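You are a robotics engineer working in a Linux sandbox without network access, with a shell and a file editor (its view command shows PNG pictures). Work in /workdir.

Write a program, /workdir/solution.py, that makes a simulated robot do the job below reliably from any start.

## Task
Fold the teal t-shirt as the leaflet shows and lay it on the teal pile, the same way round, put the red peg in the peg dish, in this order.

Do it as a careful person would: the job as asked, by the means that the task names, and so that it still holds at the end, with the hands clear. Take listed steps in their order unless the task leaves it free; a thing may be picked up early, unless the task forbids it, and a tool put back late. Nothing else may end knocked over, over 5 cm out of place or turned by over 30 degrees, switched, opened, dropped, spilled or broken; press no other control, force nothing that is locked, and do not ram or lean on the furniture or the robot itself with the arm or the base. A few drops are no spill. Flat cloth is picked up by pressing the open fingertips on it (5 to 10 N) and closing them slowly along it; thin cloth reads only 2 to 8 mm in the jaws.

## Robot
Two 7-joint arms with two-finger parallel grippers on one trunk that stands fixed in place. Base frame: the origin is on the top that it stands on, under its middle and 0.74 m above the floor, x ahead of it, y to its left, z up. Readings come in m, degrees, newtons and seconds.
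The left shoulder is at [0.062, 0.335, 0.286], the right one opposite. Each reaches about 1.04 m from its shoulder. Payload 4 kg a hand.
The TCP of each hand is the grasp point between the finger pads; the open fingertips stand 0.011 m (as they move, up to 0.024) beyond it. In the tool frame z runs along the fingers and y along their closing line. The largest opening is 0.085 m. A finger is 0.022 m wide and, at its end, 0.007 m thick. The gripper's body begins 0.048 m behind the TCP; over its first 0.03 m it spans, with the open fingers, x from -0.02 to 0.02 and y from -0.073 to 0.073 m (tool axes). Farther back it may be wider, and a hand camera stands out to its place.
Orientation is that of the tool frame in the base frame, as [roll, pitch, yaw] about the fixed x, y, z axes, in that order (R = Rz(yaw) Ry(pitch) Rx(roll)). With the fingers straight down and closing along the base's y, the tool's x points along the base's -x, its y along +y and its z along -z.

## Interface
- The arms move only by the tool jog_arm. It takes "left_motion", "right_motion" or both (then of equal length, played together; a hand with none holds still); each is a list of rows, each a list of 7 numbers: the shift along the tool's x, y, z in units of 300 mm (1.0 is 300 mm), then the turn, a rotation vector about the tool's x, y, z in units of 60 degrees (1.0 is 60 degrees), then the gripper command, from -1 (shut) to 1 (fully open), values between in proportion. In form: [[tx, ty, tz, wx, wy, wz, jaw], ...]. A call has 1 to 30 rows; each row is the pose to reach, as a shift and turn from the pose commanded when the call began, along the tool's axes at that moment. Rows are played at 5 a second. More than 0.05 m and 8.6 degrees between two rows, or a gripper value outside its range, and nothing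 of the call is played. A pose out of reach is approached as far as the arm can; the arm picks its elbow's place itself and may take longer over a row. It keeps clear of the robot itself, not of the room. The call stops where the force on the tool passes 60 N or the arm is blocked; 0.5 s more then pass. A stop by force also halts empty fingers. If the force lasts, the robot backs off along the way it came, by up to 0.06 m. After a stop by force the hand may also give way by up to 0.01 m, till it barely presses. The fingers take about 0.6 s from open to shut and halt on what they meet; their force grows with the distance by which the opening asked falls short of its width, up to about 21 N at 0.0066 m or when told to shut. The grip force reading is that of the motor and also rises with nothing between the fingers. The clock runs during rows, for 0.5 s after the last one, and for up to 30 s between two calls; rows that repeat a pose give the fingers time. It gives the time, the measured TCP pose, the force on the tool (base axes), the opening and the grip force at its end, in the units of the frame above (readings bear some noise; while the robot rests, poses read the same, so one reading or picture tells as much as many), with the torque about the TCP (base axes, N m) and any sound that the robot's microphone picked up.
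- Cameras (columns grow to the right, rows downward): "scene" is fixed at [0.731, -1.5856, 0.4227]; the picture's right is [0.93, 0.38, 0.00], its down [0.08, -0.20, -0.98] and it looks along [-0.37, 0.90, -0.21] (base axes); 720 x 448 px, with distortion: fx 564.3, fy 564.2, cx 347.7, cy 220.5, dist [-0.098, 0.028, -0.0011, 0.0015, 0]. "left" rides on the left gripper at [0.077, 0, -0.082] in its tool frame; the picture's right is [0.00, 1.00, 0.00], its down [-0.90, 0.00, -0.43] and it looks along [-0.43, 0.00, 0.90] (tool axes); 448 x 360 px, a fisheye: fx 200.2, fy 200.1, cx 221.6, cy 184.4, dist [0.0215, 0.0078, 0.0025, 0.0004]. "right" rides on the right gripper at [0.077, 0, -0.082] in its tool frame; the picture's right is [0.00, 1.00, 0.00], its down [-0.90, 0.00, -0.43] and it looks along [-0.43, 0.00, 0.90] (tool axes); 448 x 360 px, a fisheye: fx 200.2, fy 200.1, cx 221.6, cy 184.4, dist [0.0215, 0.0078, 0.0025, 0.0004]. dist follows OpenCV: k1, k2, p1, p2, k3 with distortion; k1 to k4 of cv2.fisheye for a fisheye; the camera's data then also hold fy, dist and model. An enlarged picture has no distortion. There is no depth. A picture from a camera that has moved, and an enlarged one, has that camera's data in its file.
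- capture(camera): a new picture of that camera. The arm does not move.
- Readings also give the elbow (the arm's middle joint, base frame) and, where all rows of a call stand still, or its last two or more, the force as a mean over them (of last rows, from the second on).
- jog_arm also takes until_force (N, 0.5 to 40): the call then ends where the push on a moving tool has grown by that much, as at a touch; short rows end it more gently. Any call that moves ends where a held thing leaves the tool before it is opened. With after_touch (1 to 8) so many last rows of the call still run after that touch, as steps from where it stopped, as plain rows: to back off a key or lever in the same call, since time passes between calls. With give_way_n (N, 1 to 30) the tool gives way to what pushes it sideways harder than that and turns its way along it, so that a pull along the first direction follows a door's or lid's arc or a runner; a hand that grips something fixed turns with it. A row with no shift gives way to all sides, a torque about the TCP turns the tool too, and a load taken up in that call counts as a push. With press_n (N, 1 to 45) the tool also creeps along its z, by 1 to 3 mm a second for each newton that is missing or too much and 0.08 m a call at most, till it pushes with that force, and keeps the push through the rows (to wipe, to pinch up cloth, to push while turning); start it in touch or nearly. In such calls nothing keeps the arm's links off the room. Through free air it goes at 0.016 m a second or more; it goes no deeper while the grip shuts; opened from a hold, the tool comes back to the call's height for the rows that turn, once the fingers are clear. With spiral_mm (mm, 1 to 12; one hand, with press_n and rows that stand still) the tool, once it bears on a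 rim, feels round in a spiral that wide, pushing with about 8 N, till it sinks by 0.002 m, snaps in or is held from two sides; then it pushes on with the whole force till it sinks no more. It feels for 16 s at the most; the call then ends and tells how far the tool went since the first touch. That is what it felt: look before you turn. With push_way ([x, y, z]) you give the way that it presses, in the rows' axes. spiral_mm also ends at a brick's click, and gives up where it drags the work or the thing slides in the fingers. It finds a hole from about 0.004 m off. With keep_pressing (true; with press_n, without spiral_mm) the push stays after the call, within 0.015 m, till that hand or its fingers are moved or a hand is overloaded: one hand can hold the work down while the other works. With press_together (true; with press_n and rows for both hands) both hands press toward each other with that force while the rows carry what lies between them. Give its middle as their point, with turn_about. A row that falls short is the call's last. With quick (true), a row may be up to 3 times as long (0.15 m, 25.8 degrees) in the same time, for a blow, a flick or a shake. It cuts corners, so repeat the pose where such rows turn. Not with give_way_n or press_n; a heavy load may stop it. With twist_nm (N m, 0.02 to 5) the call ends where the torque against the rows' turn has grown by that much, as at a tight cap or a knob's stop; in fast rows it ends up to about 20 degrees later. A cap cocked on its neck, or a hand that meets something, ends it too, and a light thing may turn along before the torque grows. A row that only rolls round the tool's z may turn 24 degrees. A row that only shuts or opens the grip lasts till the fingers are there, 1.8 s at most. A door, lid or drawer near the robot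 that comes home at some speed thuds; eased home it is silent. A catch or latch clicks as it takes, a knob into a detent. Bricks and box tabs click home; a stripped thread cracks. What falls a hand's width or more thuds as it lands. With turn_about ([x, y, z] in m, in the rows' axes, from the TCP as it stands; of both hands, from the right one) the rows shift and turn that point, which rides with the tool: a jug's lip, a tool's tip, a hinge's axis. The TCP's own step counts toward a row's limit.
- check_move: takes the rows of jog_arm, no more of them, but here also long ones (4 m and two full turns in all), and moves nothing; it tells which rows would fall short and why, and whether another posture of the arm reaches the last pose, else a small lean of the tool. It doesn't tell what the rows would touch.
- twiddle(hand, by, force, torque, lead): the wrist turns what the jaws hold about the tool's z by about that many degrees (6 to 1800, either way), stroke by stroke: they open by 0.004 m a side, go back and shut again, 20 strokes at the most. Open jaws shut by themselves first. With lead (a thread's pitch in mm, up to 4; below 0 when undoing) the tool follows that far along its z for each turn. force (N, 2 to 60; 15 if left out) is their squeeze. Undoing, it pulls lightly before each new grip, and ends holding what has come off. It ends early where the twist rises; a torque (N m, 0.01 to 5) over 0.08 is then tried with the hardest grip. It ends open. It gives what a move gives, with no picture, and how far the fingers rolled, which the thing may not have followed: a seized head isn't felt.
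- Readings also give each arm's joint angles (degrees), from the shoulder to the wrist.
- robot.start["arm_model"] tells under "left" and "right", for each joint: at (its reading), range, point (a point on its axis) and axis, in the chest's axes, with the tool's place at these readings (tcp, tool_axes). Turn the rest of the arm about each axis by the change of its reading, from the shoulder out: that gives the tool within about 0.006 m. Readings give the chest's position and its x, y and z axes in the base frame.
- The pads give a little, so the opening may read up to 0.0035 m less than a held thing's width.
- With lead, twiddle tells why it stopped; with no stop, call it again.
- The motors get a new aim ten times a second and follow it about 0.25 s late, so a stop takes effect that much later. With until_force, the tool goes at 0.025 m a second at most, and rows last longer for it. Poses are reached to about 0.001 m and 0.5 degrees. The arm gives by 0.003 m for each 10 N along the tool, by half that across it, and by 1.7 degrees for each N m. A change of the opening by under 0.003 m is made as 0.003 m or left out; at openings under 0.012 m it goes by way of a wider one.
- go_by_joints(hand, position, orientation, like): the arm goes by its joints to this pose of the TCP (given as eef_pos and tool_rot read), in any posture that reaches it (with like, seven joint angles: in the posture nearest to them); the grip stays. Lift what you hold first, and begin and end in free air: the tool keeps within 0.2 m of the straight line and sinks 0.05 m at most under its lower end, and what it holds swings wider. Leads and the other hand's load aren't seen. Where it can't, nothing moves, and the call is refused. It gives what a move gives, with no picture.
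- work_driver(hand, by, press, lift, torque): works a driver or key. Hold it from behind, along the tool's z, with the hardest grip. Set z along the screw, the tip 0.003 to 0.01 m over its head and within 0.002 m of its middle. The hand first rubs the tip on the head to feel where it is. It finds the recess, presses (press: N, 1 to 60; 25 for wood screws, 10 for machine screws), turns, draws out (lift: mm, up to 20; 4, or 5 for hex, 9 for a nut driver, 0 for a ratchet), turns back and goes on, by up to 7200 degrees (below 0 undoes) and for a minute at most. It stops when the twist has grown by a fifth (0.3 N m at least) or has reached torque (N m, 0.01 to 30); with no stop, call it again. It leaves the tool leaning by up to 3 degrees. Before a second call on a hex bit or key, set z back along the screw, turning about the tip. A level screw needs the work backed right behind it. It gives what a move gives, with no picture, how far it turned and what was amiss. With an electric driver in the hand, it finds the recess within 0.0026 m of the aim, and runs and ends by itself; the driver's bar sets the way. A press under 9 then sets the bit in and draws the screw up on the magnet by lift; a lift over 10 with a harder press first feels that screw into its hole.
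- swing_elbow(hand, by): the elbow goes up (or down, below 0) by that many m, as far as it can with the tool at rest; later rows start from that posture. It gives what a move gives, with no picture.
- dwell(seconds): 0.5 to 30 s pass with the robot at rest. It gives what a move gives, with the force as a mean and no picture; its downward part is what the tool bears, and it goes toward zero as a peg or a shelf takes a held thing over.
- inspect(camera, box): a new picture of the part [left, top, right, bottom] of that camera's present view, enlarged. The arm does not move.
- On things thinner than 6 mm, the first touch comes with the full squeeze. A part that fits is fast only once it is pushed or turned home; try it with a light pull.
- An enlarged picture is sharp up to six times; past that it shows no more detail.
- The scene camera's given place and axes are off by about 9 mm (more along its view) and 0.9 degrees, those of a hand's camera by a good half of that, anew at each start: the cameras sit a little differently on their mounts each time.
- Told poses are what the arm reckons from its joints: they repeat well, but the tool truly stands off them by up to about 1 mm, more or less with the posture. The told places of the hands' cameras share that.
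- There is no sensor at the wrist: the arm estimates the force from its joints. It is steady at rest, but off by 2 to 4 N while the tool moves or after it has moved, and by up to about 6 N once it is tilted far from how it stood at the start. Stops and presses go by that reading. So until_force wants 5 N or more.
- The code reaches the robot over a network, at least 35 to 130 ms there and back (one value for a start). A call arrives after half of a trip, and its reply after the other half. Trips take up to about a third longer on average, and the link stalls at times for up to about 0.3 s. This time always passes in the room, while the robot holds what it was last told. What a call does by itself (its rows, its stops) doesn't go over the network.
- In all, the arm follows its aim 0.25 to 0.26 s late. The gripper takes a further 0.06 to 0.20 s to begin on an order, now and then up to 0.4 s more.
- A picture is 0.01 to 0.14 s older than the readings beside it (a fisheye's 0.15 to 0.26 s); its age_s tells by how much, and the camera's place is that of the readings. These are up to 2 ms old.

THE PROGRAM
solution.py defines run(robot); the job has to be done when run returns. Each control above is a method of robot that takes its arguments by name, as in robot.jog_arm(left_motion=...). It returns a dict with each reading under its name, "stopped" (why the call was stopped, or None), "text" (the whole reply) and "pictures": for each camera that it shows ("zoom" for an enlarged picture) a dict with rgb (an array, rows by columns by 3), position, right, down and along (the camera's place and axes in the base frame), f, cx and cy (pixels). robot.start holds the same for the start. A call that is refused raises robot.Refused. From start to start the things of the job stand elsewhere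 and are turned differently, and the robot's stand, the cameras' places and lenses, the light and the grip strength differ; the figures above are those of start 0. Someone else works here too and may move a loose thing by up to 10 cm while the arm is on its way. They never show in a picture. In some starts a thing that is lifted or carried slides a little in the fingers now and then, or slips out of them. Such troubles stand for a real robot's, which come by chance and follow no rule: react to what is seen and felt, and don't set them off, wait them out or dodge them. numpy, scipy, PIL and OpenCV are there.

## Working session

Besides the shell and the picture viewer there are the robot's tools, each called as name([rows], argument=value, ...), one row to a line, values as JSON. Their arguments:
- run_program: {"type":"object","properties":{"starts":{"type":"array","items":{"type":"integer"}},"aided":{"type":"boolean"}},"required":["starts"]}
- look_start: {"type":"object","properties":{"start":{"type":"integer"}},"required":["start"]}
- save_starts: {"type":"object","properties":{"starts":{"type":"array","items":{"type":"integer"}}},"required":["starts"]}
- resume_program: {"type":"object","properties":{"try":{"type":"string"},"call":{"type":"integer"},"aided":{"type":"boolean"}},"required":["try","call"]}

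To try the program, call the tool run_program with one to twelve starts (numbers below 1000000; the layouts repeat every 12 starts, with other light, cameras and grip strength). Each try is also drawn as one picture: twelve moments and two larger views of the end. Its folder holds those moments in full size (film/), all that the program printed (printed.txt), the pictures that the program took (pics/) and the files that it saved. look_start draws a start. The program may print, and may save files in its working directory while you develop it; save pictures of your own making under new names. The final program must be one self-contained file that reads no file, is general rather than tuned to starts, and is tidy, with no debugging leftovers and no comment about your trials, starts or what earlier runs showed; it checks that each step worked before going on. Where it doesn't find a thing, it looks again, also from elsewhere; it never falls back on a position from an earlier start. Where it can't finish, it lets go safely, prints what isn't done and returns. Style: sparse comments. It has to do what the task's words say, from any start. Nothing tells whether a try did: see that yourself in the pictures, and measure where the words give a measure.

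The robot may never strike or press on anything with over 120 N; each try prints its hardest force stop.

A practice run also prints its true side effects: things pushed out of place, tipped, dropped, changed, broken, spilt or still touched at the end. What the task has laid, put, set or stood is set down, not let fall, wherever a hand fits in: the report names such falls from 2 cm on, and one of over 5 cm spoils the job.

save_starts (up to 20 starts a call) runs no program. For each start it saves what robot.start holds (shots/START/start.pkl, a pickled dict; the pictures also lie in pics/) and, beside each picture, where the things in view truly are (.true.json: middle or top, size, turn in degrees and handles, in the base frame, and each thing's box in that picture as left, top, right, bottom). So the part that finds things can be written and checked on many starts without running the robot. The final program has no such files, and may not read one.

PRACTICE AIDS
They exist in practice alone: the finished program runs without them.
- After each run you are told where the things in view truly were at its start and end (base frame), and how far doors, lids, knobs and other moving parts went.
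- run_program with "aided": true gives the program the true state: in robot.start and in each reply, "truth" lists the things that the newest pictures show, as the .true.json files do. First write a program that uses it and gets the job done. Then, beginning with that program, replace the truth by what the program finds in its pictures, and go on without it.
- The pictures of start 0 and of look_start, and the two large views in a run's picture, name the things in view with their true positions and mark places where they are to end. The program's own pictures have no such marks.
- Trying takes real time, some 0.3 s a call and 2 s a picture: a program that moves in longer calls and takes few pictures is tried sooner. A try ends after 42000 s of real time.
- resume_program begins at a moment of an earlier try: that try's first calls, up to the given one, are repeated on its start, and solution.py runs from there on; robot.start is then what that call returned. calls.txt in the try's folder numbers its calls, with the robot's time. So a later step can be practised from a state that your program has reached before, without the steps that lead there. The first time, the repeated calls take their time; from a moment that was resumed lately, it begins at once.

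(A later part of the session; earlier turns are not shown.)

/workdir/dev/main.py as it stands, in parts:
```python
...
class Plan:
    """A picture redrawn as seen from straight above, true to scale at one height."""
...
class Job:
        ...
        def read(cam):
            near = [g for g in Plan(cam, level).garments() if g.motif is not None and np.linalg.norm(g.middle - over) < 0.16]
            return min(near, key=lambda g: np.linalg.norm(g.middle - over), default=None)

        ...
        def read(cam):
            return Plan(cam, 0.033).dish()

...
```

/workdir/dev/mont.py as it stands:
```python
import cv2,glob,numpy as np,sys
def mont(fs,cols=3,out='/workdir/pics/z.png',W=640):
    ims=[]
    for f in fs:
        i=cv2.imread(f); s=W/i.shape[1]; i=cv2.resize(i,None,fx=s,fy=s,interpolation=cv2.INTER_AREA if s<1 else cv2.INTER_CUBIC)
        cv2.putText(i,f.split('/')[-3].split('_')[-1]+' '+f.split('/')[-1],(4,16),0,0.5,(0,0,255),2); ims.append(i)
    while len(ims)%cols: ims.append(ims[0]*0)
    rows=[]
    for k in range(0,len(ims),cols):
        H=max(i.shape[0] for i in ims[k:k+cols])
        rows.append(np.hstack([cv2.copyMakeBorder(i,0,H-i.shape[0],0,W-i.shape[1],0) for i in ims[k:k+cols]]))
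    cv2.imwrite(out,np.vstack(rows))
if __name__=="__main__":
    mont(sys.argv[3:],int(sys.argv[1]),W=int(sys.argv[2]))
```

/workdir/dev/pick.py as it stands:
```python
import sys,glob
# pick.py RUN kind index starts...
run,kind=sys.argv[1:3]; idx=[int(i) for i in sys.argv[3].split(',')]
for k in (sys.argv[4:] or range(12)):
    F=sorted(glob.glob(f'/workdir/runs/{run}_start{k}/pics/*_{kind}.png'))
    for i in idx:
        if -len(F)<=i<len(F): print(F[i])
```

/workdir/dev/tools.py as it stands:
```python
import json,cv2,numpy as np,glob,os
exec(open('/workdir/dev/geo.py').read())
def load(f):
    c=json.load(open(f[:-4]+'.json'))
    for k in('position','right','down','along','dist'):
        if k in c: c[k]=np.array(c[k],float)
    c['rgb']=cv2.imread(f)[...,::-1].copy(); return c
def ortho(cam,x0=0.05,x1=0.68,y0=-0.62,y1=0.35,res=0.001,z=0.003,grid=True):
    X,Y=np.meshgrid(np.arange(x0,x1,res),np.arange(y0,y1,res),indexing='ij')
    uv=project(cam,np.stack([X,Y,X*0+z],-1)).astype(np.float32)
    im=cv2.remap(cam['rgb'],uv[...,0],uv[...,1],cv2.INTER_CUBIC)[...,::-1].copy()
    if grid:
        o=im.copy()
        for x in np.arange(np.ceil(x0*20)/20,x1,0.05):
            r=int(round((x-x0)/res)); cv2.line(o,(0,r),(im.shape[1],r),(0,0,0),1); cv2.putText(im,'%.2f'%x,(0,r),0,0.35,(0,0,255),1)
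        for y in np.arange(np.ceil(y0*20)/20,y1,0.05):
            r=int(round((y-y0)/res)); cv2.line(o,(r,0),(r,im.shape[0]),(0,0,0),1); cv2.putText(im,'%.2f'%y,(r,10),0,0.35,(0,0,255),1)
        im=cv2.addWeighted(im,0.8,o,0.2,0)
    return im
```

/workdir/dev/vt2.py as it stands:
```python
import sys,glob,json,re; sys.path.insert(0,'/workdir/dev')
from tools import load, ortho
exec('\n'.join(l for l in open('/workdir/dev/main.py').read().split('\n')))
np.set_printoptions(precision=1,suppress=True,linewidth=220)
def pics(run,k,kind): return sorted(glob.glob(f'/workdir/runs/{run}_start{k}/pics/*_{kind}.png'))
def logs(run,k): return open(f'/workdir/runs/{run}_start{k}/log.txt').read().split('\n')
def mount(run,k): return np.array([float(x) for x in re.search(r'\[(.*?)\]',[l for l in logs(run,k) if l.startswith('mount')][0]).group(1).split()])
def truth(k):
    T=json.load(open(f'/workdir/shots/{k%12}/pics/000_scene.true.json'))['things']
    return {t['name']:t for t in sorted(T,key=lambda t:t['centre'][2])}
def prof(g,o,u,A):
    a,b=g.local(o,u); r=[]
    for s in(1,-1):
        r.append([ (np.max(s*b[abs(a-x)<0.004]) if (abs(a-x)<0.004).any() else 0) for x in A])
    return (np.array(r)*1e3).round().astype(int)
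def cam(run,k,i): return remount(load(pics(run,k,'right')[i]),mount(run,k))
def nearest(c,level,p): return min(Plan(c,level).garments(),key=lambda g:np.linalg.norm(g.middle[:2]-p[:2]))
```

View /workdir/pics/z.png

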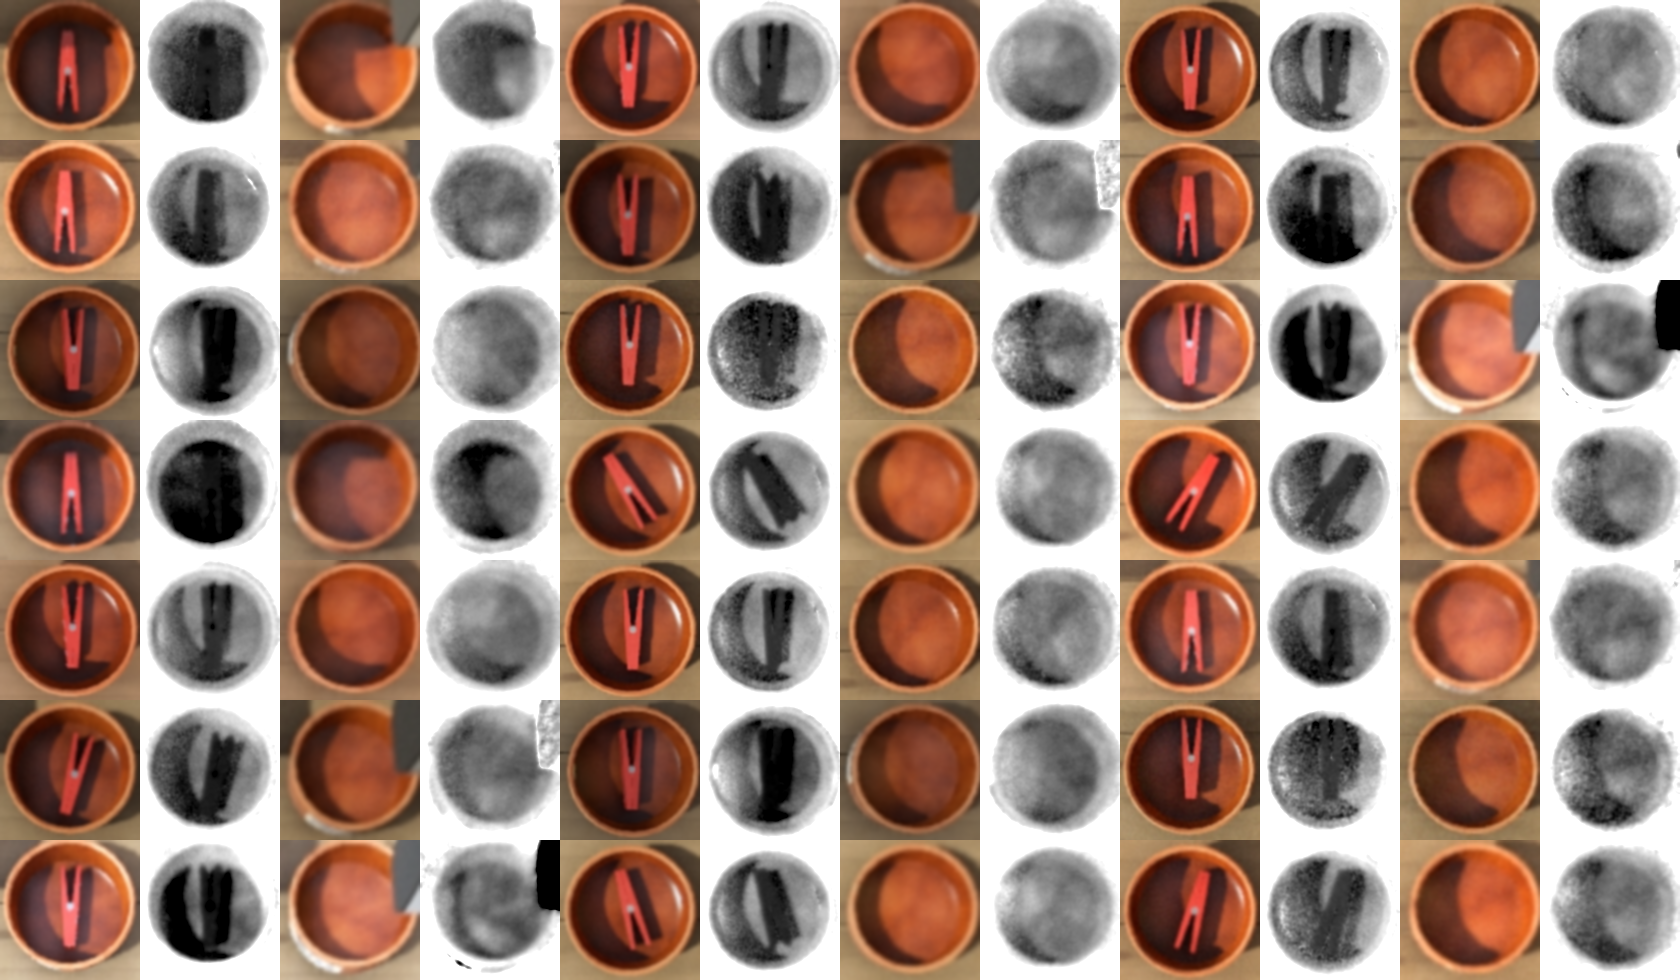

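```bash
cd /workdir/dev; cat > t2.py <<'EOF'
exec(open('vt2.py').read())
for run in('011','010'):
  for k in range(12):
    if run=='010' and k in(0,5,9): continue
    d=np.array([*truth(k)['peg dish']['centre'][:2],0]); out=[]
    for i in (-1,-4 if run=='011' else 7):
        c=cam(run,k,i)
        P=Plan(c,0.02,(d-0.07,d+0.07)); yy,xx=np.indices(P.r.shape); rr=np.hypot(yy-70,xx-70)
        s=P.r+P.b-2*P.g; th=ndimage.white_tophat(s,size=25)
        out.append(str([int(((th>t)&(rr<42)).sum()) for t in(20,25,30,40)]))
    print(run,k,' | '.join(out))
print()
for k in range(12):
    c=cam('011',k,-2); raw=load(pics('011',k,'right')[-2])
    L=logs('011',k); g=[l for l in L if l.startswith('peg shut')][0]
    print(k,[l for l in L if l.startswith('peg (')][-1][:150],g.split('| r')[1][:28], truth(k)['red peg']['centre'])
EOF
python3 t2.py; python3 mont.py 6 300 $(python3 pick.py 011 right -2)
```

```text
011 0 [1617, 1432, 1306, 1145] | [0, 0, 0, 0]
011 1 [1947, 1525, 1390, 1200] | [0, 0, 0, 0]
011 2 [1750, 1471, 1339, 1108] | [0, 0, 0, 0]
011 3 [1752, 1534, 1345, 1176] | [0, 0, 0, 0]
011 4 [1446, 1328, 1230, 1071] | [0, 0, 0, 0]
011 5 [1411, 1348, 1279, 1143] | [0, 0, 0, 0]
011 6 [1547, 1456, 1366, 1185] | [0, 0, 0, 0]
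011 7 [1501, 1322, 1196, 1067] | [0, 0, 0, 0]
011 8 [1613, 1369, 1248, 1105] | [0, 0, 0, 0]
011 9 [1600, 1440, 1373, 1231] | [0, 0, 0, 0]
011 10 [2043, 1612, 1377, 1180] | [0, 0, 0, 0]
011 11 [1685, 1525, 1435, 1273] | [0, 0, 0, 0]
010 1 [1573, 1424, 1302, 1177] | [0, 0, 0, 0]
010 2 [1736, 1528, 1326, 1065] | [0, 0, 0, 0]
010 3 [1741, 1484, 1288, 1091] | [0, 0, 0, 0]
010 4 [1467, 1350, 1247, 1089] | [0, 0, 0, 0]
010 6 [1534, 1425, 1324, 1149] | [0, 0, 0, 0]
010 7 [1391, 1184, 1114, 981] | [0, 0, 0, 0]
010 8 [1596, 1393, 1315, 1128] | [0, 0, 0, 0]
010 10 [2405, 1660, 1369, 1158] | [0, 0, 0, 0]
010 11 [1639, 1487, 1392, 1241] | [0, 0, 0, 0]

0 peg (array([0.1776, 0.0171, 0.    ]), array([ 0.9669, -0.2551,  0.    ])) (array([0.1768, 0.0165, 0.    ]), array([ 0.9681, -0.2507,  0.    ]))  [0.1772 0.0163 0.026 ] F[-0 [0.178, 0.017, 0.008]
1 peg (array([0.2474, 0.0616, 0.    ]), array([0.9863, 0.1647, 0.    ])) (array([0.2473, 0.0602, 0.    ]), array([0.9863, 0.1649, 0.    ]))  [0.2479 0.0605 0.0257] F[ 0 [0.248, 0.06, 0.008]
2 peg (array([ 0.1349, -0.0237,  0.    ]), array([ 0.9416, -0.3366,  0.    ])) (array([ 0.1344, -0.0251,  0.    ]), array([ 0.9459, -0.3244,  0.    ]))  [ 0.1353 -0.0246  0.0264] F [0.135, -0.026, 0.008]
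3 peg (array([0.164 , 0.0193, 0.    ]), array([ 0.9723, -0.2339,  0.    ])) (array([0.1642, 0.0184, 0.    ]), array([ 0.9762, -0.2168,  0.    ]))  [0.164  0.0186 0.0266] F[ 0 [0.165, 0.018, 0.008]
4 peg (array([ 0.0871, -0.0509,  0.    ]), array([-0.0331, -0.9995, -0.    ])) (array([ 0.0849, -0.0519,  0.    ]), array([-0.0005, -1.    , -0.    ]))  [ 0.0849 -0.0628  0.0259] F [0.086, -0.051, 0.008]
5 peg (array([ 0.311 , -0.0006,  0.    ]), array([0.9111, 0.4121, 0.    ])) (array([ 0.3115, -0.0014,  0.    ]), array([0.9082, 0.4185, 0.    ]))  [ 0.3119 -0.0012  0.0257] F [0.313, 0.0, 0.008]
6 peg (array([0.2253, 0.0493, 0.    ]), array([0.5221, 0.8529, 0.    ])) (array([0.2253, 0.0484, 0.    ]), array([0.5143, 0.8576, 0.    ]))  [0.2263 0.0496 0.0259] F[-1 [0.225, 0.048, 0.008]
7 peg (array([0.0465, 0.0963, 0.    ]), array([ 0.2178, -0.976 , -0.    ])) (array([0.0446, 0.1019, 0.    ]), array([ 0.1805, -0.9836, -0.    ]))  [0.0454 0.0961 0.0256] F[ 0 [0.047, 0.095, 0.008]
8 peg (array([0.1528, 0.0087, 0.    ]), array([ 0.1571, -0.9876, -0.    ])) (array([0.151 , 0.0084, 0.    ]), array([ 0.1835, -0.983 , -0.    ]))  [0.1556 0.0088 0.0294] F[-1 [0.152, 0.009, 0.008]
9 peg (array([ 0.3056, -0.0003,  0.    ]), array([ 0.8971, -0.4418,  0.    ])) (array([ 0.3059, -0.0011,  0.    ]), array([ 0.8996, -0.4366,  0.    ]))  [ 0.3061 -0.0006  0.0257] F [0.307, -0.002, 0.008]
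10 peg (array([ 0.0979, -0.0383,  0.    ]), array([ 0.8446, -0.5354,  0.    ])) (array([ 0.0981, -0.0414,  0.    ]), array([ 0.8472, -0.5313,  0.    ]))  [ 0.1015 -0.043   0.0277] F [0.097, -0.041, 0.008]
11 peg (array([ 0.1094, -0.0119,  0.    ]), array([ 0.9999, -0.0166,  0.    ])) (array([ 0.11  , -0.0135,  0.    ]), array([ 0.9998, -0.0213,  0.    ]))  [ 0.1155 -0.0136  0.0275] F [0.109, -0.014, 0.008]
```

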